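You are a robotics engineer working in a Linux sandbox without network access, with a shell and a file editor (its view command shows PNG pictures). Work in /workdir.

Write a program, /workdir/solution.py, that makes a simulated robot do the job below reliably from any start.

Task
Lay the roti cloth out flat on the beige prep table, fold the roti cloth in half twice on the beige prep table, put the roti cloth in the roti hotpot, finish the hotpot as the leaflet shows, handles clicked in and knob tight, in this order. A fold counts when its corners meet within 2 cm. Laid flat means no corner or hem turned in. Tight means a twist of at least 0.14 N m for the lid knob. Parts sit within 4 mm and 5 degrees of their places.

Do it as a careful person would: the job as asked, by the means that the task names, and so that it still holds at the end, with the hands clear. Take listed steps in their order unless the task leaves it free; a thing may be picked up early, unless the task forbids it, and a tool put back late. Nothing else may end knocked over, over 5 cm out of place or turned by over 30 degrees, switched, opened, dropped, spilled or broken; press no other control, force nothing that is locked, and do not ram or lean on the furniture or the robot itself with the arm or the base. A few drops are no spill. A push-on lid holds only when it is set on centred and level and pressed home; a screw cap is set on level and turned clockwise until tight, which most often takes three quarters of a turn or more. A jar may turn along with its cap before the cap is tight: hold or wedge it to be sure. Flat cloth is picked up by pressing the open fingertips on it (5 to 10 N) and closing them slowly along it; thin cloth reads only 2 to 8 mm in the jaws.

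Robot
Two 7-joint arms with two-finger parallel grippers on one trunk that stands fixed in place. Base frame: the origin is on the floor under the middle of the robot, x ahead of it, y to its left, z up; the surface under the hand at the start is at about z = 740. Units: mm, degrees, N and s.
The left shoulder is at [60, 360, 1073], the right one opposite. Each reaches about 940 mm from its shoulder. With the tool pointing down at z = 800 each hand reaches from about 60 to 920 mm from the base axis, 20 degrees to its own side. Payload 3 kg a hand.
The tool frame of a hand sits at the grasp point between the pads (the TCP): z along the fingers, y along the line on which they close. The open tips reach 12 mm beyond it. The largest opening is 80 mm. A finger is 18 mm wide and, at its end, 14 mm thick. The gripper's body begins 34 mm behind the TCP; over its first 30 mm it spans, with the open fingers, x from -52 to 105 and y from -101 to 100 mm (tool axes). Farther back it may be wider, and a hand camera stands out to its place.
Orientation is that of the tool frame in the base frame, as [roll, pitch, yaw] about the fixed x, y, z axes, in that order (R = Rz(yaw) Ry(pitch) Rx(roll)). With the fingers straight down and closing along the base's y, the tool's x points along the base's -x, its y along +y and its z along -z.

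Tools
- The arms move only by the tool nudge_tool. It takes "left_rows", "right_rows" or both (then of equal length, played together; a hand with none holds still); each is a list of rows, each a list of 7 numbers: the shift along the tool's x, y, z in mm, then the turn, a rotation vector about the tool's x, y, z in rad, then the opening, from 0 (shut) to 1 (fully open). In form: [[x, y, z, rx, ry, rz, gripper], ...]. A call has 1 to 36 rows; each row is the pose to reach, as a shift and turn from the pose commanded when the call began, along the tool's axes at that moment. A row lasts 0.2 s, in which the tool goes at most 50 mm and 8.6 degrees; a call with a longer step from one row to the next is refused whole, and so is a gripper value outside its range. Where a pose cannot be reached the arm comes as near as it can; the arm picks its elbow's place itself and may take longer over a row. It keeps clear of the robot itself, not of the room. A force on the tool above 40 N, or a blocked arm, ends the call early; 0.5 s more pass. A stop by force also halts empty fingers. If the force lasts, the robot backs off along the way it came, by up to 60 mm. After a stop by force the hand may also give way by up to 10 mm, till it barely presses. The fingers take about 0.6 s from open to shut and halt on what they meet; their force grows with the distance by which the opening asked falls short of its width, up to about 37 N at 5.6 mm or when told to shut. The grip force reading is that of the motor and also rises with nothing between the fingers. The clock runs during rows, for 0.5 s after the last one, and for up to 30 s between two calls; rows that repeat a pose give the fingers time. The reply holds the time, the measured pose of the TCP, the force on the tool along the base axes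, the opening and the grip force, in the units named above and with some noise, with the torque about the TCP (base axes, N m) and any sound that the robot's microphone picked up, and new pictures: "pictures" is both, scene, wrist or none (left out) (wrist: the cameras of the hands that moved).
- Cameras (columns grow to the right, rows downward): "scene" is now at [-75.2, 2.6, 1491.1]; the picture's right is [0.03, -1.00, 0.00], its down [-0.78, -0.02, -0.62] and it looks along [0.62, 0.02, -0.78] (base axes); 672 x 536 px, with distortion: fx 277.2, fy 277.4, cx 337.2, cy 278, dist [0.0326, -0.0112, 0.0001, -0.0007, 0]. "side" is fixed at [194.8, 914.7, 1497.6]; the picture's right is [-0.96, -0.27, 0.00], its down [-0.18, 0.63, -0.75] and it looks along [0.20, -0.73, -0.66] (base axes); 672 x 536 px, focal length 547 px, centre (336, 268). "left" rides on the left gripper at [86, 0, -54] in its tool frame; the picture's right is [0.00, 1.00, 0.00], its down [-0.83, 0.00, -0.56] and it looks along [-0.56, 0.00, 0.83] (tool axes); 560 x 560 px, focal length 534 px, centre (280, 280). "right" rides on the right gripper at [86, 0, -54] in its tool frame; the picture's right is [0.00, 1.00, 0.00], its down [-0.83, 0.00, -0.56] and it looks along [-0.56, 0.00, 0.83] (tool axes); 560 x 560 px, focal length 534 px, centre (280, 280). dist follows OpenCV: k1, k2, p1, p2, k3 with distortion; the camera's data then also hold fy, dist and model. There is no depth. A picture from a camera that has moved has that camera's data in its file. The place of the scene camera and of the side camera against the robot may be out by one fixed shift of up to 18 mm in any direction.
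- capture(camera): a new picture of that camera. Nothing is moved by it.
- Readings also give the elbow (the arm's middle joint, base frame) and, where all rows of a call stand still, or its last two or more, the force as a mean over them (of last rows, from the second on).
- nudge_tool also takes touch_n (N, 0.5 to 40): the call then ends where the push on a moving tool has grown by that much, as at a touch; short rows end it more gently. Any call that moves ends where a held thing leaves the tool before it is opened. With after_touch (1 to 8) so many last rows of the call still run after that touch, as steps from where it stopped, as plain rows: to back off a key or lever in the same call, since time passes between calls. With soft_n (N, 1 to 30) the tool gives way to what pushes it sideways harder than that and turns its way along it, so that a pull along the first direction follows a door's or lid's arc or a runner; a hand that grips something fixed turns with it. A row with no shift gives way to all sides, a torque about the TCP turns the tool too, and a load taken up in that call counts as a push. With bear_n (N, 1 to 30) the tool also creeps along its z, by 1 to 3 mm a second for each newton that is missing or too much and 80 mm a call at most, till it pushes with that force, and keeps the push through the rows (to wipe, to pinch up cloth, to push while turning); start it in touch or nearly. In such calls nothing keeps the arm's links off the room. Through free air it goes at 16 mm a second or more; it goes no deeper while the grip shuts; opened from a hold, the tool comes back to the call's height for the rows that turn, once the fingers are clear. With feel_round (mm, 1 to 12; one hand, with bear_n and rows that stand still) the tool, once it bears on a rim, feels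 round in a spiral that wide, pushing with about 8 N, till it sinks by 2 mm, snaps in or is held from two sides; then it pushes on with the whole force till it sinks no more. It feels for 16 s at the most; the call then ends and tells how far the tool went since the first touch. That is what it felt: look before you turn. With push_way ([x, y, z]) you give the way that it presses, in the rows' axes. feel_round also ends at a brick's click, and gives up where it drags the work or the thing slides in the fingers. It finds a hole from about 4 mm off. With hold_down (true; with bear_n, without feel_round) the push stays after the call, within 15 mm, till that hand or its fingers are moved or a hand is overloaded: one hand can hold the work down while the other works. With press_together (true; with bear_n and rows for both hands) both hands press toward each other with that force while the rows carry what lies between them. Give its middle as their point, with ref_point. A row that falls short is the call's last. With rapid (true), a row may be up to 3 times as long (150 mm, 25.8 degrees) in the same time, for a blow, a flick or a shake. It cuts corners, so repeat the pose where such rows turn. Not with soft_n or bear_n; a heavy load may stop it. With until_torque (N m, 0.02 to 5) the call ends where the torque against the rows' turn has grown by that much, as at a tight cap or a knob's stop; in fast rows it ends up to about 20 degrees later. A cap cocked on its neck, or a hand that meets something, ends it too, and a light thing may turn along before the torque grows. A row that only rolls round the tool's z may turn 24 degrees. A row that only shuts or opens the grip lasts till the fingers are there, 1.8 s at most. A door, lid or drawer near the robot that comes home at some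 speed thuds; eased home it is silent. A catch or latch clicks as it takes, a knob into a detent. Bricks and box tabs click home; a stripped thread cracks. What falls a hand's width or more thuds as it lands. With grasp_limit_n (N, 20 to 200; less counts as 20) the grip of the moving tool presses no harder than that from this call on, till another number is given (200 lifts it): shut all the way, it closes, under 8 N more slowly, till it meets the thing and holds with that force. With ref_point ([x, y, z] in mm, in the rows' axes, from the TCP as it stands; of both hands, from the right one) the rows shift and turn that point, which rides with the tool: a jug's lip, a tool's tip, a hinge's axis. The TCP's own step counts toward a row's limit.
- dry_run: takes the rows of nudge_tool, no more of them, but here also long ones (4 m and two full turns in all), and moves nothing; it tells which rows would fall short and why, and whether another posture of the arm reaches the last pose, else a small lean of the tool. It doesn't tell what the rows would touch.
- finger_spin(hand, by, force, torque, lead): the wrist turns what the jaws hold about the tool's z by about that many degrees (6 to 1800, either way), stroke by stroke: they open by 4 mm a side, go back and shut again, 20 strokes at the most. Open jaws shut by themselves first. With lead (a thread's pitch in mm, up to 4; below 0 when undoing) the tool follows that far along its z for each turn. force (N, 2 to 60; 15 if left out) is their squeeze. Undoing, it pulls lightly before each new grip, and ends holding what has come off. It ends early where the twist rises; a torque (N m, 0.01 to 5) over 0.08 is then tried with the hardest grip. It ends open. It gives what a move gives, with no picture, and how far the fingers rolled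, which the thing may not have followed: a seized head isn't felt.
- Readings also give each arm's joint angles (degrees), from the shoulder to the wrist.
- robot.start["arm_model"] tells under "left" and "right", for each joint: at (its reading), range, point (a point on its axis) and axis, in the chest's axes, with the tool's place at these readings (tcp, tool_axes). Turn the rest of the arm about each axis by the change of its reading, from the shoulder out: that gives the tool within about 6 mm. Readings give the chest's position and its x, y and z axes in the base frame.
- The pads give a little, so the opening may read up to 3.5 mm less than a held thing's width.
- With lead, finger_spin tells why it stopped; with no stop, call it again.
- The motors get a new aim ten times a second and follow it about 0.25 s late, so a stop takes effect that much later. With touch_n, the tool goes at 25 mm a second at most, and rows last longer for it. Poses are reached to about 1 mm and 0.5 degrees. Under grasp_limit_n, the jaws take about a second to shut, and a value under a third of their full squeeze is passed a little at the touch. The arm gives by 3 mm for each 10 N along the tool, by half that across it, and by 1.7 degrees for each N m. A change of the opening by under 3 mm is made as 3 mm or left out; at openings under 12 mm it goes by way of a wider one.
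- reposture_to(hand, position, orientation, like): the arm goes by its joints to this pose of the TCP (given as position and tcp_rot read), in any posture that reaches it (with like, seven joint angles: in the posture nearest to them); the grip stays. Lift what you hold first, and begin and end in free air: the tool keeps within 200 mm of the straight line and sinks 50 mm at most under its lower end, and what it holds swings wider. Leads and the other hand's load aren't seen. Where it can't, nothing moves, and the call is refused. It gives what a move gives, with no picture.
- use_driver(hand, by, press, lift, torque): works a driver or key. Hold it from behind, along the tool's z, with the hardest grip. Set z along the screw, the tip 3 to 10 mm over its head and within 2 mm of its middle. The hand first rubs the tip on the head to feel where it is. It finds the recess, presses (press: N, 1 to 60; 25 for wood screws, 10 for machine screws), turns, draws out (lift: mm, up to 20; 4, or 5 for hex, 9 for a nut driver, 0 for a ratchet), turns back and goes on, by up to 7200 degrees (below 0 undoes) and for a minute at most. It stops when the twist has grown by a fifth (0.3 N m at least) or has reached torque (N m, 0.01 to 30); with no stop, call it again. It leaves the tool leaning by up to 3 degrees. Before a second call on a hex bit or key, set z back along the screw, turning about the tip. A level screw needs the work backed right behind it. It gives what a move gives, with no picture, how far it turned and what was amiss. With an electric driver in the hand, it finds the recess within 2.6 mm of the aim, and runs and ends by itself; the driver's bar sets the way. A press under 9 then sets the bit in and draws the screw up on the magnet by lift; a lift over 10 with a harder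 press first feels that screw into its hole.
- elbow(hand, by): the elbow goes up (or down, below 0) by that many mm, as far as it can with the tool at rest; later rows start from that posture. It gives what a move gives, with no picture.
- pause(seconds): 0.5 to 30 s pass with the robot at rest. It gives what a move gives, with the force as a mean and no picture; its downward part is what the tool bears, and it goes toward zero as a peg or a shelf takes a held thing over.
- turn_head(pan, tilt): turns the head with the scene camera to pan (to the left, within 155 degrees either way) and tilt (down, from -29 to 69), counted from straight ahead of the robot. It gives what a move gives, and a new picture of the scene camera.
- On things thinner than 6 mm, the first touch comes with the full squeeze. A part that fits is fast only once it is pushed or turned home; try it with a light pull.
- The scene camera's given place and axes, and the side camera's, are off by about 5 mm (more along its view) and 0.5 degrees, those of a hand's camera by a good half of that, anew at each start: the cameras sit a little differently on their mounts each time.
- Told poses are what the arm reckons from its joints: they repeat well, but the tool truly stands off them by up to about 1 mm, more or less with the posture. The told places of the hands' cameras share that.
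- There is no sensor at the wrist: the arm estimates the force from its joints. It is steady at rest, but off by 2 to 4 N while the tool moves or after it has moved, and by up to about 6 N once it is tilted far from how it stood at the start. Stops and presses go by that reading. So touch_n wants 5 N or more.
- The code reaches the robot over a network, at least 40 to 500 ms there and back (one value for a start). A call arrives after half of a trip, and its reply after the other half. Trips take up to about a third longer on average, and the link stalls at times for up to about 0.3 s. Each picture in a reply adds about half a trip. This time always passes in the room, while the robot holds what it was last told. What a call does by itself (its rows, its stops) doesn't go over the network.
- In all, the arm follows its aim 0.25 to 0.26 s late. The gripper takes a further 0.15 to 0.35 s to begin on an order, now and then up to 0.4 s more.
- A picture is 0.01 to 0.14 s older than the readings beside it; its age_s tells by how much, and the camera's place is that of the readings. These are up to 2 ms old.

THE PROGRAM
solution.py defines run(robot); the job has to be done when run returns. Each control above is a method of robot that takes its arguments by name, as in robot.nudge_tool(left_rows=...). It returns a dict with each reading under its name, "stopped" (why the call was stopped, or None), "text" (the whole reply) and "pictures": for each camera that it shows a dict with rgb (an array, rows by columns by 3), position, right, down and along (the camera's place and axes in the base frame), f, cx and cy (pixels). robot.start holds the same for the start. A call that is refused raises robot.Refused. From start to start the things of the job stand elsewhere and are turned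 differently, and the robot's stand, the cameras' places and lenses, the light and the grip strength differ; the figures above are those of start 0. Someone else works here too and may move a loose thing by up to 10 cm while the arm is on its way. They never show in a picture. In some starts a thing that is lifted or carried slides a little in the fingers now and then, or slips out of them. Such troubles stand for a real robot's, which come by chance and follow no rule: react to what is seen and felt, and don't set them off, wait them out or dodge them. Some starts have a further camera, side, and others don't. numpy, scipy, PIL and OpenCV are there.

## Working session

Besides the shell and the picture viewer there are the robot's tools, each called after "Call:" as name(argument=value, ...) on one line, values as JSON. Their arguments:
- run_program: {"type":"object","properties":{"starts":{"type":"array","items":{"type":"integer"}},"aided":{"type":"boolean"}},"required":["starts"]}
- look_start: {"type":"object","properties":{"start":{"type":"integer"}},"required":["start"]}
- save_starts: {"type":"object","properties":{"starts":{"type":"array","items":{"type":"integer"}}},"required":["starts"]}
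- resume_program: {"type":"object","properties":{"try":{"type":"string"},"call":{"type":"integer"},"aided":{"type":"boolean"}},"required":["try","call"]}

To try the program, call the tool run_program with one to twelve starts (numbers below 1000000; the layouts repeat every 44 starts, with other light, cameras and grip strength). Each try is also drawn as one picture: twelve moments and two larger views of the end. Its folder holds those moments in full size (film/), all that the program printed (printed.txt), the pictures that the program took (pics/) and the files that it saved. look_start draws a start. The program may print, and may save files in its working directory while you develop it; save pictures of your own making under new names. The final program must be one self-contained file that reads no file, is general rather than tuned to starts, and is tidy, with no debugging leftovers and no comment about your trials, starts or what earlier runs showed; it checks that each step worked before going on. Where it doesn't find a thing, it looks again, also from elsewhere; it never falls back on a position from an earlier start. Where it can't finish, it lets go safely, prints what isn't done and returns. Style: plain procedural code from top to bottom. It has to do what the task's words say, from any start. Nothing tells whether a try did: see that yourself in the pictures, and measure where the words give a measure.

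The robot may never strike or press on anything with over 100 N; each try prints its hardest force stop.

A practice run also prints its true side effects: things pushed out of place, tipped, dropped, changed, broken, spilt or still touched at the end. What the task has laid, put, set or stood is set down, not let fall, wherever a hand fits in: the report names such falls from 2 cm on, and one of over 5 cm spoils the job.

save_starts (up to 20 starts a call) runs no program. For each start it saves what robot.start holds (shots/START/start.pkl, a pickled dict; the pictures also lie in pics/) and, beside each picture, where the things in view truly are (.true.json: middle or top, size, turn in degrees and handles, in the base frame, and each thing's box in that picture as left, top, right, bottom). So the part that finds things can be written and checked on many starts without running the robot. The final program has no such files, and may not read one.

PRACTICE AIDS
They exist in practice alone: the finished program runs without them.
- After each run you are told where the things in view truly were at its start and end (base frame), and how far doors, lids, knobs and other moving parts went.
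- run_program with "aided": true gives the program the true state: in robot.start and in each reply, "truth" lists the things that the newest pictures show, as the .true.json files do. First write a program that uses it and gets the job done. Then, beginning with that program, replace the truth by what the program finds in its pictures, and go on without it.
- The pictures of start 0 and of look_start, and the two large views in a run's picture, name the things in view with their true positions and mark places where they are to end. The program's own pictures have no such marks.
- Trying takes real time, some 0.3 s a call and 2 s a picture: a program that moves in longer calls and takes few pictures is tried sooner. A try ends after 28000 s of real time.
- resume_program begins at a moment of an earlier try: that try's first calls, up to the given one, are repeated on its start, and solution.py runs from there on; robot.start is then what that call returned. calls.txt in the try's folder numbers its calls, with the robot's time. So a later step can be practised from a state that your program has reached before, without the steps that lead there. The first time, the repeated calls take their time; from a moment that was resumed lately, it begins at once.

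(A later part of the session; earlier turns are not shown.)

```bash
cd /workdir && cat src/head.py src/arm.py src/main.py
```

```text
"""Spread the roti cloth, fold it twice, lay it in the hotpot and finish the hotpot as its leaflet shows:
both handles into their sockets, the lid on, the knob screwed onto the lid.

Everything is found with the hand cameras. Lengths are in mm and angles in degrees, in the base frame.
A pose is [x, y, z, yaw, tilt, roll] of the TCP; with the three angles at 0 the fingers point down,
close along y and have their camera at -x.
"""
import itertools
from collections import namedtuple

import cv2
import numpy as np
from scipy import ndimage, optimize
from scipy.spatial.distance import cdist
from scipy.spatial.transform import Rotation

# The robot. HAND_BODY holds points on the gripper, its camera and the wrist, in the tool's axes.
HANDS = ("left", "right")
SIDE_OF = {"left": 1, "right": -1}
SHOULDER = {"left": np.array([60.0, 360.0, 1073.0]), "right": np.array([60.0, -360.0, 1073.0])}
FINGERS_DOWN = np.diag([-1.0, 1.0, -1.0])
TIP, REACH = 12.0, 698.0
HAND_BODY = np.array([[x, y, -34] for x in (-22, 22) for y in range(-101, 102, 25)]
                     + [[-52, y, -48] for y in (-40, 0, 40)]
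                     + [[x, y, -45] for x in (55, 80, 105) for y in (-22, 22)]
                     + [[55 * np.cos(angle), 55 * np.sin(angle), z]
                        for angle in np.arange(8) * np.pi / 4 for z in (-110, -170, -230)])
CAMERA_AT, CAMERA_TILT = np.array([86.0, 0.0, -54.0]), 34.2
LOOK_FROM = {"left": 470.0, "right": 360.0}
PLAN = 640

# The table and the cloth, a square of 16 by 16 checks.
TABLE = 740.0
SIDE = 275.0
CHECK = SIDE / 16
SCOOP_LEAN, OVERHANG = 58.0, 22.0
SPREADING_MOVES, FOLDING_TRIES, FITTING_TRIES, GRIPPING_TRIES = 30, 8, 6, 16

# The hotpot and its parts. HANGS tells how far each part reaches below the TCP when it is held.
POT_RADIUS, STEEL_RADIUS, POT_FLOOR, POT_RIM = 132.0, 127.4, 752.0, 810.0
SOCKET_RADIUS, SOCKET_TOP, TRAY_FLOOR, SLOT_TOP = 149.0, 790.0, 745.0, 760.0
HANDLE_HEIGHT, FITTED_HANDLE_TOP, KNOB_HEIGHT, SET_KNOB_TOP = 62.0, 844.0, 29.0, 862.5
STUD_TOP, SEATED_STUD_TOP = 776.0, 839.0
RING_RADIUS, RING_BELOW_STUD = 106.8, 20.0
HANGS = {"handle": 68, "lid": 59, "knob": 46}
GRIPPED_WIDTH = {"handle": 11.5, "lid": 5.3, "knob": 35.0}

# A grasp: depths of the TCP under the part's top, finger gap before and after, gaps that tell of a hold,
# yaws counted from the part's heading, and the TCP's distance aside from the part's middle.
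# The first grasp of a part is the one with which it is fitted.
Grasp = namedtuple("Grasp", "depths before after holds turns aside", defaults=((0,), 0))
ANY_TURN = (0, 30, -30, 60, -60, 90)
GRASPS = {"handle": [Grasp((6,), 36, 0, (8, 20)),
                     Grasp((6,), 80, 0, (63, 69), (90,)),
                     Grasp((-4,), 36, 0, (8, 20))],
          "lid": [Grasp((-3,), 25, 0, (2.8, 9), ANY_TURN)],
          "knob": [Grasp((5.5,), 54, 0, (27, 38), ANY_TURN)],
          "askew handle": [Grasp((-6, 8, 24), 44, 0, (8, 20))],
          "flat handle": [Grasp((0, 20), 0, 40, (16, 34), (0, 12, -12)),
                          Grasp((-1,), 46, 0, (5, 24), (90, 0, 180, *range(-150, 180, 30)), 30)],
          "fallen knob": [Grasp((0, 8), 62, 0, (24.5, 38), ANY_TURN)]}
TILTED_GRASPS = {"flat handle": Grasp((0,), 80, 0, (63, 69), aside=12), "fallen knob": Grasp((0,), 56, 0, (24.5, 38))}
LEANS = ((0, 0), (15, 0), (-15, 0), (30, 0), (-28, 0), (45, 0), (0, 15), (0, -15))

now = {}    # the robot's newest readings
grip = {}   # the finger gap that each hand was last told
world = {}  # what has been seen and measured since the start


# ---------------------------------------------------------------- geometry

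def unit(vector):
    return np.asarray(vector, float) / max(np.linalg.norm(vector), 1e-9)


def heading(vector):
    return float(np.degrees(np.arctan2(vector[1], vector[0])))


def toward(angle):
    return np.array([np.cos(np.radians(angle)), np.sin(np.radians(angle))])


def turned(vector, angle):
    return vector[0] * toward(angle) + vector[1] * toward(angle + 90)


def turned_all(points, angle):
    return points @ np.array([toward(angle), toward(angle + 90)])


def wrap(angle, period=360.0):
    return (angle + period / 2) % period - period / 2


def axes(pose):
    return Rotation.from_euler("ZYX", pose[3:6], degrees=True).as_matrix() @ FINGERS_DOWN


def bearing(hand, place):
    return heading(np.asarray(place[:2]) - SHOULDER[hand][:2])


def middle_yaw(hand, place):
    """The yaw at which the wrist has as much room to turn one way as the other."""
    return bearing(hand, place) - 45 * SIDE_OF[hand]


def make_pose(hand, place, z, yaw, tilt=0.0, roll=0.0):
    middle = middle_yaw(hand, place)
    return np.array([place[0], place[1], z, middle + wrap(yaw - middle), tilt, roll])


def tip_pose(hand, place, height, yaw, tilt=0.0, roll=0.0):
    """The pose that has the fingertips at this place, so high above the table."""
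    pose = make_pose(hand, place, TABLE + height + 7 * abs(np.sin(np.radians(tilt))), yaw, tilt, roll)
    pose[:3] -= TIP * axes(pose)[:, 2]
    return pose


def pose_from(hand, place, matrix):
    angles = Rotation.from_matrix(matrix @ FINGERS_DOWN).as_euler("ZYX", degrees=True)
    return make_pose(hand, place, place[2], *angles)


def pose_of(hand):
    matrix = Rotation.from_euler("xyz", now[hand + "_tcp_rot"], degrees=True).as_matrix()
    return pose_from(hand, now[hand + "_position"], matrix)


def shifted(pose, x=0.0, y=0.0, z=0.0, yaw=0.0):
    return pose + np.array([x, y, z, yaw, 0, 0])


def at_least(pose, z):
    return shifted(pose, z=max(z - pose[2], 0))


def stretch_of(hand, pose):
    """How far the wrist is from the shoulder."""
    fingers = axes(pose)[:, 2]
    wrist = pose[:3] - 207 * fingers - SHOULDER[hand]
    along = wrist @ fingers
    return np.hypot(np.linalg.norm(wrist - along * fingers) - 88, along)


def within_reach(hand, pose):
    return 255 < stretch_of(hand, pose) < REACH and abs(pose[3] - middle_yaw(hand, pose)) < 152


def leaning(hand, place, height, yaw):
    """A tip pose, leaned toward the shoulder or away from it as far as the reach calls for."""
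    way = toward(bearing(hand, place) - yaw) * np.sign(500 - np.linalg.norm(place - SHOULDER[hand][:2]))
    for lean in range(0, 52, 2):
        pose = tip_pose(hand, place, height, yaw, lean * way[0], -lean * way[1])
        if 272 < stretch_of(hand, pose) < REACH - 2:
            break
    return pose


def has_room(hand, pose, gap=80):
    """Whether the arm reaches the pose with its hand clear of the table, the pot and the leaflet."""
    fingers = pose[:3] + np.array([[0, y * (gap / 2 + 5), TIP] for y in (-1, -0.5, 0, 0.5, 1)]) @ axes(pose).T
    body = pose[:3] + HAND_BODY @ axes(pose).T
    points = np.vstack([body, fingers])
    radial, lateral = np.abs(turned_all(points[:, :2] - world["pot"]["centre"], -world["pot"]["sockets"])).T
    in_wall = (np.abs(np.hypot(radial, lateral) - POT_RADIUS + 2) < 16) & (points[:, 2] < POT_RIM + 8)
    by_handle = (cdist(points[:, :2], world["fitted handles"]) < 70).any(axis=1)
    socket_top = np.where(by_handle, FITTED_HANDLE_TOP + 5, SOCKET_TOP)
    in_socket = (np.abs(radial - SOCKET_RADIUS) < 21) & (lateral < 46) & (points[:, 2] < socket_top + 3)
    past_foot = points[:, None, 0] - 0.55 * (points[:, None, 2] - TABLE) - world["leaflet"][:, 0]
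    in_leaflet = (past_foot > -14) & (np.abs(points[:, None, 1] - world["leaflet"][:, 1]) < 25)
    blocked = in_wall.any() or in_socket.any() or in_leaflet.any() or body[:, 2].min() <= TABLE + 8
    return within_reach(hand, pose) and not blocked


# ---------------------------------------------------------------- moving the arms

def gap_of(hand):
    return now[hand + "_finger_gap"]


def play(robot, tracks, gaps=None, **options):
    """Play a pose a row for each hand, with a finger gap a row if given. Tells whether nothing stopped it."""
    count = len(next(iter(tracks.values())))
    base = {hand: pose_of(hand) for hand in tracks}
    for first in range(0, count, 36):
        rows = {}
        for hand, track in tracks.items():
            frame, rows[hand + "_rows"] = axes(base[hand]), []
            for index in range(first, min(first + 36, count)):
                grip[hand] = grip[hand] if gaps is None else gaps[index]
                shift = frame.T @ (track[index][:3] - base[hand][:3])
                turn = Rotation.from_matrix(frame.T @ axes(track[index])).as_rotvec()
                rows[hand + "_rows"].append([*map(float, shift), *map(float, turn), float(grip[hand]) / 80])
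            base[hand] = track[index]
        now.update(robot.nudge_tool(**rows, **options))
        if now["stopped"]:
            return False
    return True


def move(robot, paths, step=45.0, hold=0, gap=None, **options):
    """Move the hands together through their waypoints, so many mm a row at most. Tells whether they arrived."""
    paths = {hand: np.vstack([pose_of(hand), path]) for hand, path in paths.items()}
    changes = np.diff(list(paths.values()), axis=1)
    legs = np.maximum(np.linalg.norm(changes[..., :3], axis=2) / step, np.abs(changes[..., 3:]).sum(axis=2) / 8.2)
    legs = legs.max(axis=0)
    marks = np.concatenate([[0], np.cumsum(np.ceil(legs + 1e-6))])
    ticks = [*np.arange(1, marks[-1]), *[marks[-1] - 0.25] * int(legs[-1] > 1), *[marks[-1]] * (1 + hold)]
    tracks = {hand: np.column_stack([np.interp(ticks, marks, column) for column in path.T])
              for hand, path in paths.items()}
    free = play(robot, tracks, None if gap is None else [gap] * len(ticks), **options)
    misses = [pose_of(hand) - path[-1] for hand, path in paths.items()]
    return free and all(np.linalg.norm(miss[:3]) < 12 and np.abs(wrap(miss[3:])).max() < 5 for miss in misses)


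def rise(robot, hands, by):
    return move(robot, {hand: [shifted(pose_of(hand), z=by)] for hand in hands})


def repose(robot, hand, pose):
    """Go to a pose by the joints, with the elbow over the line from the shoulder to the hand."""
    swing = -SIDE_OF[hand] * bearing(hand, pose)
    orientation = Rotation.from_matrix(axes(pose)).as_euler("xyz", degrees=True)
    try:
        now.update(robot.reposture_to(hand=hand, position=pose[:3].tolist(), orientation=orientation.tolist(),
                                      like=[swing, 0, 0, 120, 0, 60, swing + SIDE_OF[hand] * float(pose[3])]))
    except robot.Refused:
        return False
    return True


def go_high(robot, hand, pose, gap=None):
    """Go up clear of the things and on to a pose high over the table, and end with the elbow up."""
    for _ in range(3):
        arrived = move(robot, {hand: [at_least(pose_of(hand), 890), pose]}, gap=gap)
        joints = now[hand + "_joint angles"]
        if arrived and abs(joints[2]) < 50 and abs(joints[4]) < 90:
            return True
        if (pose_of(hand)[2] > 870 and repose(robot, hand, pose)) or arrived:
            return True
    return False


def park(robot, hand):
    go_high(robot, hand, make_pose(hand, [400, 560 * SIDE_OF[hand]], 1020, -90 * SIDE_OF[hand]))


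def descend(robot, poses, gap):
    """Bring the hands down on these poses from straight above."""
    above = {hand: [at_least(pose_of(hand), 800), at_least(pose, min(pose_of(hand)[2], 885)), shifted(pose, z=10)]
             for hand, pose in poses.items()}
    return move(robot, above, gap=gap) and move(robot, {hand: [pose] for hand, pose in poses.items()})


def set_gap(robot, hand, gap):
    play(robot, {hand: [pose_of(hand)] * 2}, [gap] * 2)
    return gap_of(hand)


# ---------------------------------------------------------------- looking

def glance(robot, hand, aim):
    """A picture from where the hand is, with the camera's error of mounting and its colour cast taken out."""
    now.update(robot.capture(camera=hand))
    picture, error = now["pictures"][hand], world["camera error"][hand]
    view = {name: np.array(picture[name], float) for name in ("position", "right", "down", "along", "f", "cx", "cy")}
    view.update(aim=aim, yaw=pose_of(hand)[3], planes=colour_planes(picture["rgb"]))
    view["position"] -= [*turned(error, view["yaw"]), error[2]]
    view["planes"] -= world["tint"][hand]
    view["clear"] = np.ones(view["planes"].shape[:2], np.uint8)
    for finger in (-1, 1):
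        column = int(view["cx"] + finger * (2.6 * gap_of(hand) + 35))
        cv2.rectangle(view["clear"], (column - 80, 412), (column + 80, 560), 0, -1)
    return view


def look(robot, hand, place, z, turn=None):
    """A picture straight down on a place at the level z."""
    if turn is None:
        turn = np.interp(np.linalg.norm(place - SHOULDER[hand][:2]), [350, 620], [85, 175])
    pose = make_pose(hand, place, z + LOOK_FROM[hand], bearing(hand, place) - turn * SIDE_OF[hand], CAMERA_TILT)
    pose[:3] -= axes(pose) @ CAMERA_AT
    go_high(robot, hand, pose, gap=80 if grip[hand] else 0)
    return glance(robot, hand, place)


def measure_tint(robot, hand, place):
    world["tint"][hand] += table_tint(look(robot, hand, np.asarray(place, float), TABLE + 30)["planes"])


def locate(robot, hand, name, finder, likely, z, within=12.0):
    """Find a thing and look straight down on it. The search begins at the likely place and spreads over the table."""
    grid = [np.array([x, y]) for x in (400.0, 620.0) for y in SIDE_OF[hand] * np.arange(-100.0, 750, 200)]
    for place in [np.asarray(likely, float)] + sorted(grid, key=lambda spot: np.linalg.norm(spot - likely)):
        for _ in range(4):
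            found = finder(look(robot, hand, place, z))
            if found is None:
                break
            if np.linalg.norm(found["centre"] - place) < (within if found.get("whole", True) else 20):
                return found
            place = found["centre"]
        else:
            return found
    raise RuntimeError(f"the {name} is not to be seen")


def calibrate(robot, hand, finder, place, z):
    """Find how far the camera sits off sideways, from one thing seen with the hand turned both ways."""
    for turns in ((-70, 100), (-20, 150)):
        views = [look(robot, hand, place, z, turn) for turn in turns]
        seen = [finder(view) for view in views]
        if all(seen):
            frames = [np.column_stack([toward(view["yaw"]), toward(view["yaw"] + 90)]) for view in views]
            error = np.linalg.solve(frames[0] - frames[1], seen[0]["centre"] - seen[1]["centre"])
            if np.linalg.norm(error) < 15:
                world["camera error"][hand][:2] += error
                return seen[0]["centre"] - frames[0] @ error
    raise RuntimeError(f"the {hand} camera can't be checked")


def locate_pot(robot, hand):
    """Find the pot anew; the size of its rim in the picture corrects the camera's height."""
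    world["pot"] = locate(robot, hand, "hotpot", find_pot, world["pot"]["centre"], POT_RIM, within=25)
    world["camera error"][hand][2] += LOOK_FROM[hand] * (1 - STEEL_RADIUS / world["pot"]["radius"])
    return world["pot"]


# ---------------------------------------------------------------- the job

def begin(robot):
    """Take the first readings. Nothing has been seen yet; the search for the pot begins ahead of the robot."""
    now.update(robot.start)
    grip.update({hand: 80 for hand in HANDS})
    world.clear()
    world.update({"tint": {hand: np.zeros(3) for hand in HANDS}, "camera error": {hand: np.zeros(3) for hand in HANDS},
                  "pot": {"centre": np.array([550.0, 0.0]), "sockets": 0.0}, "level in pot": POT_FLOOR + 7,
                  "leaflet": np.zeros((0, 2)), "fitted handles": np.zeros((0, 2)), "cloth faces": 0.0})


def survey(robot):
    """Find the table's edges, the pot and the leaflet with the left hand's camera."""
    park(robot, "right")
    measure_tint(robot, "left", [560, 420])
    corner = locate(robot, "left", "table's corner", find_table_corner, [400, 600], TABLE, within=150)["centre"]
    world["front"], world["left edge"] = calibrate(robot, "left", find_table_corner, corner + [60, -60], TABLE)
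    world["cloth"] = locate_pot(robot, "left")["centre"] + [40, 220]
    world["leaflet"] = leaflet_foot(look(robot, "left", np.array([world["front"] + 320, world["cloth"][1]]), TABLE))


def let_go(robot):
    """Set down what the hands hold, open them and take them clear."""
    for hand in HANDS:
        if grip[hand] == 0 and gap_of(hand) > 0.8:
            move(robot, {hand: [shifted(pose_of(hand), z=TABLE + 20 - pose_of(hand)[2])]}, step=15, touch_n=8)
        set_gap(robot, hand, 60)
        park(robot, hand)


def run(robot):
    to_do = ["spread the cloth, fold it twice and put it in the hotpot", "click the handles in", "put the lid on",
             "screw the knob tight"]
    begin(robot)
    try:
        survey(robot)
        fold_and_stow(robot)
        to_do.pop(0)
        fit_handles(robot)
        to_do.pop(0)
        fit_lid(robot)
        to_do.pop(0)
        fit_knob(robot)
    except Exception as reason:
        print(f"Stopped: {reason}. Not done: {'; '.join(to_do)}.")
        let_go(robot)
        return
    park(robot, "right")
    print("The cloth lies folded in the hotpot, and the hotpot is finished.")
```

```bash
cd /workdir && cat src/cloth.py
```

```text
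# ---------------------------------------------------------------- handling cloth

def view_cloth(robot, z=TABLE + 2):
    cloth = locate(robot, "left", "roti cloth", lambda view: find_cloth(view, z), world["cloth"], TABLE, within=90)
    world["cloth"] = cloth["centre"]
    return cloth


def pinch_pose(hand, place, yaw, tilts=(0, 6, -6, 12, -12, 18, 24, 30)):
    """The least tilted pose in which the hand has room to pinch at a place, if there is one."""
    poses = (tip_pose(hand, place, 3, yaw, tilt) for tilt in tilts)
    return next((pose for pose in poses if has_room(hand, pose)), None)


def holds_cloth(hand):
    return gap_of(hand) > 0.8


def pinch(robot, poses, gap):
    """Press the open fingertips on the cloth and close them slowly along it. Tells whether all hands hold it."""
    for opening in (gap, gap + 10, gap + 20):
        if not descend(robot, poses, opening):
            return False
        gaps = np.concatenate([[opening] * 3, np.arange(opening - 5.5, 0, -5.5), [0] * 4])
        # Rows that only shut the grip would each wait for the fingers, so the hand stirs a little.
        stirs = 0.3 * (-1.0) ** np.arange(len(gaps)) * (np.diff(gaps, prepend=opening) < 0)
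        play(robot, {hand: [shifted(pose_of(hand), *stir * toward(pose[3])) for stir in stirs]
                     for hand, pose in poses.items()}, gaps, bear_n=8)
        poses = {hand: pose for hand, pose in poses.items() if not holds_cloth(hand)}
        if not poses:
            return True
        rise(robot, poses, 20)
    return False


def let_cloth_go(robot, hands):
    """Lower the hands to the table, open them and take them away."""
    for hand in hands:
        if holds_cloth(hand) and grip[hand] == 0:
            move(robot, {hand: [shifted(pose_of(hand), z=min(TABLE + 35 - pose_of(hand)[2], 0))]}, step=25)
    move(robot, {hand: [pose_of(hand)] for hand in hands}, hold=2, gap=50)
    rise(robot, hands, 60)
    park(robot, "right")


def over_cloth(robot):
    """Whether the cloth is still where the left hand has come down."""
    place = pose_of("left")[:2]
    plan = plan_of(glance(robot, "left", place), TABLE + 5)
    near = plan["seen"] & (distances(plan, place) < 45)
    return np.mean(plan["green"][near] > 0.05) > 0.3


def slide(robot, stations, gap):
    """Press the left hand's open fingertips on the cloth and take them through these poses."""
    if descend(robot, {"left": shifted(stations[0], z=8)}, gap) and over_cloth(robot):
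        move(robot, {"left": [shifted(stations[0], z=-8)]}, step=3, touch_n=6)
        stations = [shifted(pose, z=pose_of("left")[2] - stations[0][2]) for pose in stations]
        track = stations[:1] * 5
        for start, end in zip(stations, stations[1:]):
            count = int(max(np.linalg.norm(end[:2] - start[:2]) / 20, abs(end[3] - start[3]) / 7.5)) + 1
            track += list(np.linspace(start, end, count + 1)[1:])
        play(robot, {"left": track + track[-1:]}, bear_n=8)
        world["cloth faces"] += pose_of("left")[3] - stations[0][3]
    rise(robot, ["left"], 50)


def shove(robot, at, to, turn=0.0, yaws=(-90, 90, 0, 180, -45, 45, -135, 135), gap=80):
    """Slide the cloth over the table as it lies. Tells whether the hand had room to."""
    for yaw in yaws:
        start = tip_pose("left", at, 5, yaw)
        stations = [start, shifted(start, *(to - at), yaw=turn)]
        if all(has_room("left", pose) for pose in stations):
            world["cloth"] = to + turned(world["cloth"] - at, turn)
            slide(robot, stations, gap)
            return True
    return False


def both_hands(x, y, span, height):
    return {"right": leaning("right", [x, y], height, 90), "left": leaning("left", [x, y + span], height, -90)}


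def carry_with_both(robot, stations, **options):
    arrived = move(robot, {hand: [station[hand] for station in stations] for hand in HANDS}, **options)
    return arrived and all(holds_cloth(hand) for hand in HANDS)


# ---------------------------------------------------------------- spreading the cloth

def follows(first, second):
    """Whether the checks allow that one hem joins these corners, with the cloth to the left of it."""
    return first["kind"][1] == second["kind"][0] and first["kind"][0] != second["kind"][1]


def flat_corners(cloth):
    """The corners counterclockwise from the near right one, if the cloth lies flat with nothing turned in."""
    corners = [bend for bend in cloth["bends"] if bend["fit"] > 0.7]
    if len(corners) != 4 or not all(map(follows, corners, corners[1:] + corners[:1])):
        return None
    tips = np.array([corner["tip"] for corner in corners])
    if np.linalg.norm(tips - np.roll(tips, 1, axis=0), axis=1).min() < SIDE - 15 or cloth["area"] < 0.94:
        return None
    return np.roll(tips, -tips.sum(axis=1).argmin(), axis=0)


def open_place():
    """Where the spread cloth has room to turn."""
    return np.array([max(world["front"] + 200, 455), world["left edge"] - 205])


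def rough_side(cloth):
    """The middle of the cloth's smooth part, and the heading from there to where most is creased or missing."""
    plan, mask, even = cloth["plan"], cloth["mask"], cloth["even"]
    points = np.dstack([plan["x"], plan["y"]])
    rough = grown(mask, -15) & (even < 0.75)
    middle = points[np.unravel_index(cv2.GaussianBlur(even, (0, 0), 15).argmax(), even.shape)]
    if cloth["area"] > 0.6:
        middle, angle = best_square(cloth)
        rough |= ~mask & (np.abs(turned_all(points - middle, -angle)).max(axis=2) < SIDE / 2 - 2)
    offsets, ways = points[rough] - middle, np.arange(0, 360, 10)
    cosines = np.cos(np.radians(ways)[:, None] - np.arctan2(offsets[:, 1], offsets[:, 0]))
    return middle, ways[(cosines.clip(0) ** 3 @ np.linalg.norm(offsets, axis=1)).argmax()]


def choose_stroke(cloth, strokes, idle):
    """Where to press the cloth and which way to draw it out, after so many strokes, the last few of them idle."""
    middle, way = rough_side(cloth)
    points = np.column_stack([cloth["plan"]["x"][cloth["mask"]], cloth["plan"]["y"][cloth["mask"]]])
    spreads, ways = np.linalg.eigh(np.cov(points.T))
    pleated = spreads[0] < 0.8 * spreads[1]
    if (strokes == 0 and cloth["area"] < 0.6) or (not pleated and idle < 2):
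        return middle - 30 * (cloth["area"] > 0.6) * toward(way), way
    across = heading(ways[:, 0])
    way = -90 + 50 * (idle // 2) if idle else way
    way = way + wrap(across - way, 180) if pleated and idle < 4 else way
    depths = points @ toward(way)
    return points[depths < depths.min() + 70].mean(axis=0), way


def pressing_places(cloth, near, yaws):
    """Places, finger gaps and yaws, the best first, at which both fingertips stand on smooth cloth."""
    plan, depth = cloth["plan"], cv2.distanceTransform(cloth["mask"].astype(np.uint8), cv2.DIST_L2, 5)
    places, choices = plan["origin"] + 8 * np.argwhere(depth[::8, ::8] > 20)[:, ::-1], []
    for gap, yaw in itertools.product((80, 52, 28), yaws):
        tips = [places + side * (gap / 2 + 7) * toward(yaw + 90) for side in (-1, 1)]
        smooth, inside = (np.minimum(*(sample(image, plan, tip) for tip in tips)) for image in (cloth["even"], depth))
        merits = np.minimum(smooth, 0.85) + gap / 400 - np.linalg.norm(places - near, axis=1) / 220
        choices += [(merit, place, gap, yaw) for merit, place in zip(merits[inside > 15], places[inside > 15])]
    return [choice[1:] for choice in sorted(choices, key=lambda choice: -choice[0])]


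def iron(robot, cloth, near, way):
    """Press the cloth near a place, slide what lies one way from there over the table's left edge,
    so that it falls open, and draw it back."""
    centre, place, turn = cloth["centre"], open_place(), wrap(90 - way)
    for (pin, gap, _), yaw in itertools.product(pressing_places(cloth, near, [way]), (-90, 90)):
        start = tip_pose("left", pin, 5, yaw - turn)
        stations = [start] + [shifted(start, *(place + turned(pin - centre, angle) - pin), yaw=angle)
                              for angle in np.linspace(0, turn, int(abs(turn) / 14) + 2)]
        length = SIDE * 2 ** 0.5 - ((pin - cloth["outline"]) @ toward(way)).max()
        to_edge = world["left edge"] - stations[-1][1]
        stations += [shifted(stations[-1], y=to_edge - short) for short in [27] * 4 + [length + 25]]
        if all(has_room("left", pose) for pose in stations):
            world["cloth"] = stations[-1][:2] + [0, length - 195]
            slide(robot, stations, gap)
            return


def fetch_heap(robot, cloth):
    """Draw the heap by its smoothest part to where it has room."""
    place = open_place()
    return any(shove(robot, pin, place + 50 * unit(place - cloth["centre"]), yaws=(yaw, yaw - 180), gap=gap)
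               for pin, gap, yaw in pressing_places(cloth, rough_side(cloth)[0], range(0, 180, 30)))


def shake_out(robot, cloth, corner):
    """Lift the cloth by a corner till it hangs open, and lay it down drawn out. The fingers close along the
    diagonal, as a ridge that runs along it would fold the cloth."""
    out, place = corner["out"], open_place()
    poses = [pinch_pose("left", corner["tip"] - inset * toward(out), out + turn)
             for inset in (48, 65, 90) for turn in (90, -90, 60, -60, 120, -120)]
    if in_pot(cloth["centre"]):
        poses = [leaning("left", world["pot"]["centre"], POT_FLOOR - TABLE + 7, 0)]
    pose = next((pose for pose in poses if pose is not None), None)
    lay = [tip_pose("left", place + [0, y], height, 0)
           for y, height in ((160, 360), (160, 300), (80, 160), (-90, 25), (-170, 15))]
    for gap in (46, 58):
        if pose is not None and pinch(robot, {"left": pose}, gap):
            lifted = move(robot, {"left": [shifted(pose_of("left"), z=150), lay[0]]}, step=25, hold=5)
            if lifted and holds_cloth("left"):
                move(robot, {"left": lay[1:]}, step=20)
                world["cloth"] = place
                break
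    let_cloth_go(robot, ["left"])


def spread(robot):
    """Work on the cloth until it lies flat and square on the table, and give its corners."""
    strokes, idle, area, slack = 0, 0, 0.0, 7
    for _ in range(SPREADING_MOVES):
        cloth = view_cloth(robot)
        corners, centre = flat_corners(cloth), cloth["centre"]
        idle = 0 if corners is not None or cloth["area"] > area + 0.15 * (1 - area) else idle + 1
        if corners is not None:
            short, long = sorted(corners[2:] - corners[:2], key=np.linalg.norm)
            if np.linalg.norm(long) - np.linalg.norm(short) < slack:
                return corners
            way, slack = 90 + wrap(heading(short) - 90, 180), slack + 1.5
            iron(robot, cloth, centre - 30 * toward(way), way)
        elif idle > (2 if cloth["area"] < 0.8 else 7) or in_pot(centre):
            shake_out(robot, cloth, max(cloth["bends"], key=lambda bend: bend["fit"]))
            idle, area = 0, 0.0
        elif cloth["area"] > 0.6 or np.linalg.norm(open_place() - centre) < 140 or not fetch_heap(robot, cloth):
            iron(robot, cloth, *choose_stroke(cloth, strokes, idle))
            strokes, area = strokes + 1, cloth["area"]
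    raise RuntimeError("the cloth won't lie flat")


# ---------------------------------------------------------------- folding the cloth

def fold_is_true(robot, columns):
    """Check a fold and iron out what it has left turned in. If that doesn't help, open the cloth by its free corner."""
    for strokes_left in (2, 1, 0):
        cloth = view_cloth(robot, TABLE + 6)
        corners_meet = np.linalg.norm(np.subtract(*box_of(cloth)["ends"])) < columns * CHECK + 2.7
        if corners_meet and lies_true(cloth, columns):
            return True
        if not strokes_left or lies_true(cloth, columns) or cloth["area"] > columns / 32 + 0.06:
            break
        iron(robot, cloth, *choose_stroke(cloth, 1, 0))
    shake_out(robot, cloth, max(cloth["bends"], key=lambda bend: bend["tip"] @ toward(world["cloth faces"] - 45)))
    return False


def fold_line_grips(corners):
    """The poses in which the hands pinch the two ends of the flat cloth's middle line, if both have room."""
    right, left = corners[:2].mean(axis=0), corners[2:].mean(axis=0)
    along = heading(left - right)
    grips = {"right": pinch_pose("right", right + 20 * toward(along), along, (0, -5, -10)),
             "left": pinch_pose("left", left - 20 * toward(along), along + 180, (0,))}
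    return None if any(pose is None for pose in grips.values()) else grips


def square_up(robot, corners):
    """Slide the flat cloth as little as lets both hands take it by its middle line."""
    centre, turn = corners.mean(axis=0), wrap(90 - heading(corners[2:].sum(axis=0) - corners[:2].sum(axis=0)))
    places = [np.array([world["front"] + x, world["pot"]["centre"][1] + y])
              for x in range(145, 260, 12) for y in range(340, 450, 10)]
    for to in sorted(places, key=lambda place: np.linalg.norm(place - centre)):
        moved, lead = to + turned_all(corners - centre, turn), 60 * unit(to - centre)
        suits = all(fold_line_grips(moved + margin) for margin in ((5, 5), (0, -8)))
        if suits and shove(robot, centre + lead, to + turned(lead, turn), turn):
            return True
    return False


def fold_once(robot):
    """Lift the flat cloth by its middle line, so that its halves hang together, and lay it down as a strip."""
    for _ in range(3):
        corners = spread(robot)
        grips = fold_line_grips(corners)
        if grips or not square_up(robot, corners):
            break
    if not grips:
        return False
    span = np.linalg.norm(grips["left"][:2] - grips["right"][:2]) + 1
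    x, y = max(world["front"] + 45, 400), world["pot"]["centre"][1] + 262
    hang = [both_hands(x + ahead, y, span, height) for ahead, height in ((100, 150), (180, 165))]
    lay = [both_hands(x + ahead, y, span, height)
           for ahead, height in ((180, 125), (130, 100), (40, 25), (0, 10), (0, 8))]
    laid = False
    if pinch(robot, grips, gap=50) and max(map(gap_of, HANDS)) < 4:
        lift = {hand: shifted(pose_of(hand), z=30) for hand in HANDS}
        laid = carry_with_both(robot, [lift] + hang, step=25, hold=4) and carry_with_both(robot, lay, step=20)
    let_cloth_go(robot, HANDS)
    world["cloth"], world["cloth faces"] = np.array([x + 50, y + span / 2]), 0.0
    return laid and fold_is_true(robot, 16)


def edge_pose(x, y, height, lean=SCOOP_LEAN):
    """The left hand's fingertips at this place, with the hand leaned out over the table's left edge."""
    return tip_pose("left", [x, y], height, 0, 0, -lean)


def push_over_edge(robot, length, faces):
    """Slide the folded cloth until it faces this way with one end over the table's left edge.
    Gives the middle of its other end and the angle by which it still lies askew."""
    wanted = world["left edge"] + OVERHANG - length
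    for _ in range(6):
        box = box_of(view_cloth(robot, TABLE + 5))
        world["cloth faces"] = box["faces"]
        turn, end = wrap(faces - box["faces"] - 30) + 30, min(box["ends"], key=lambda end: end[1])
        if abs(end[1] - wanted) < 5 and abs(turn) < 3:
            return end, -turn
        if abs(turn) > 30:
            shove(robot, box["centre"], box["centre"], turn, yaws=(-135, -90, -170, 90, 45, 0))
        else:
            to = np.array([np.clip(end[0], world["front"] + 85, 540), wanted + length - 62])
            shove(robot, end + (length - 62) * toward(90 - turn), to, turn, yaws=(-90, 90))
    return None, 0


def scoop(robot, x):
    """Close the left hand round what hangs over the table's left edge, one finger from below.
    Gives the thickness held."""
    def lower_tip_at(out, height, gap):
        across = toward(SCOOP_LEAN) * gap / 2
        return edge_pose(x, world["left edge"] + out - across[0], height + across[1])

    approach = [edge_pose(x, world["left edge"] + 30, 90, 20), lower_tip_at(55, -36, 80), lower_tip_at(5, -36, 80)]
    closing = [(5, -26, 80), (5, -16, 72), (5, -8, 60), (4, -3, 48), (4, 0, 36), (3, 1, 24), (3, 2, 12)]
    closing += [(3, 3, 0)] * 4
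    if move(robot, {"left": approach}, gap=80):
        play(robot, {"left": [lower_tip_at(*row) for row in closing]}, [row[2] for row in closing])
    return gap_of("left")


def back_off_edge(robot):
    move(robot, {"left": [pose_of("left")]}, hold=2, gap=30)
    move(robot, {"left": [shifted(pose_of("left"), y=60), shifted(pose_of("left"), y=60, z=100)]}, step=20)


def fold_again(robot):
    """Take the strip's left end at the table's edge and lay it over onto the right end."""
    for _ in range(3):
        end, skew = push_over_edge(robot, SIDE, faces=0)
        if end is None:
            return False
        off_middle = (SIDE / 4 - 48) * toward(skew)
        start = end + off_middle + SIDE * toward(90 + skew)
        if 1.2 < scoop(robot, start[0]) < 8:
            break
        back_off_edge(robot)
    else:
        return False
    crease = end[1] + SIDE / 2
    radius = world["left edge"] + 3 - crease
    arc = [edge_pose(x=np.interp(angle, [0, 180], [start[0], end[0] + off_middle[0]]),
                     y=crease + radius * toward(angle)[0] + angle / 16,
                     height=0.8 * radius * toward(angle)[1] + angle / 15,
                     lean=np.interp(angle, [30, 130], [SCOOP_LEAN, -23])) for angle in range(15, 181, 15)]
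    move(robot, {"left": arc[:-2]}, step=25)
    move(robot, {"left": arc[-2:]}, step=10)
    move(robot, {"left": [pose_of("left")]}, hold=3, gap=20)
    move(robot, {"left": [shifted(pose_of("left"), y=-35, z=8), shifted(pose_of("left"), y=-50, z=60)]}, step=15)
    world["cloth"] = end + [0, SIDE / 4]
    return fold_is_true(robot, 8)


def stow(robot):
    """Take the folded cloth by its open edges at the table's edge and lay it on the floor of the pot."""
    centre = locate_pot(robot, "left")["centre"]
    for _ in range(3):
        end, skew = push_over_edge(robot, SIDE / 2 - 4, faces=180)
        if end is None:
            return False
        if 2.6 < scoop(robot, end[0] - 14 - SIDE / 2 * toward(skew)[1]) < 10:
            break
        back_off_edge(robot)
    else:
        return False
    x, edge = pose_of("left")[0], world["left edge"]
    lift = [edge_pose(x, edge - 10, 50), edge_pose(x, edge - 60, 130, 20), edge_pose(x, edge - 120, 200, 0)]
    move(robot, {"left": lift}, step=20, hold=2)
    move(robot, {"left": [leaning("left", centre + [-14, -80], 215, 0)]}, step=30, hold=3)
    pot = find_pot(glance(robot, "left", centre))
    if pot is not None and np.linalg.norm(pot["centre"] - centre) > 12:
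        world["pot"], centre = pot, pot["centre"]
    lay = [leaning("left", centre + [-14, y], height, 0)
           for y, height in ((-80, 215), (-80, 130), (-53, 108), (-1, 60), (23, 30))]
    move(robot, {"left": lay}, step=15, hold=2)
    move(robot, {"left": [pose_of("left")]}, hold=3, gap=20)
    move(robot, {"left": [shifted(pose_of("left"), y=42), shifted(pose_of("left"), y=42, z=90)]}, step=12)
    world["cloth"] = centre
    cloth = view_cloth(robot, POT_FLOOR + 7)
    return np.linalg.norm(cloth["centre"] - centre) < 50 and lies_true(cloth, 8, slack=12)


def fold_and_stow(robot):
    """Spread the cloth, fold it twice and put it in the pot. If a check fails, begin again with the spreading."""
    for _ in range(FOLDING_TRIES):
        if fold_once(robot) and fold_again(robot) and stow(robot):
            park(robot, "left")
            return
    raise RuntimeError("the folds don't come out true")
```

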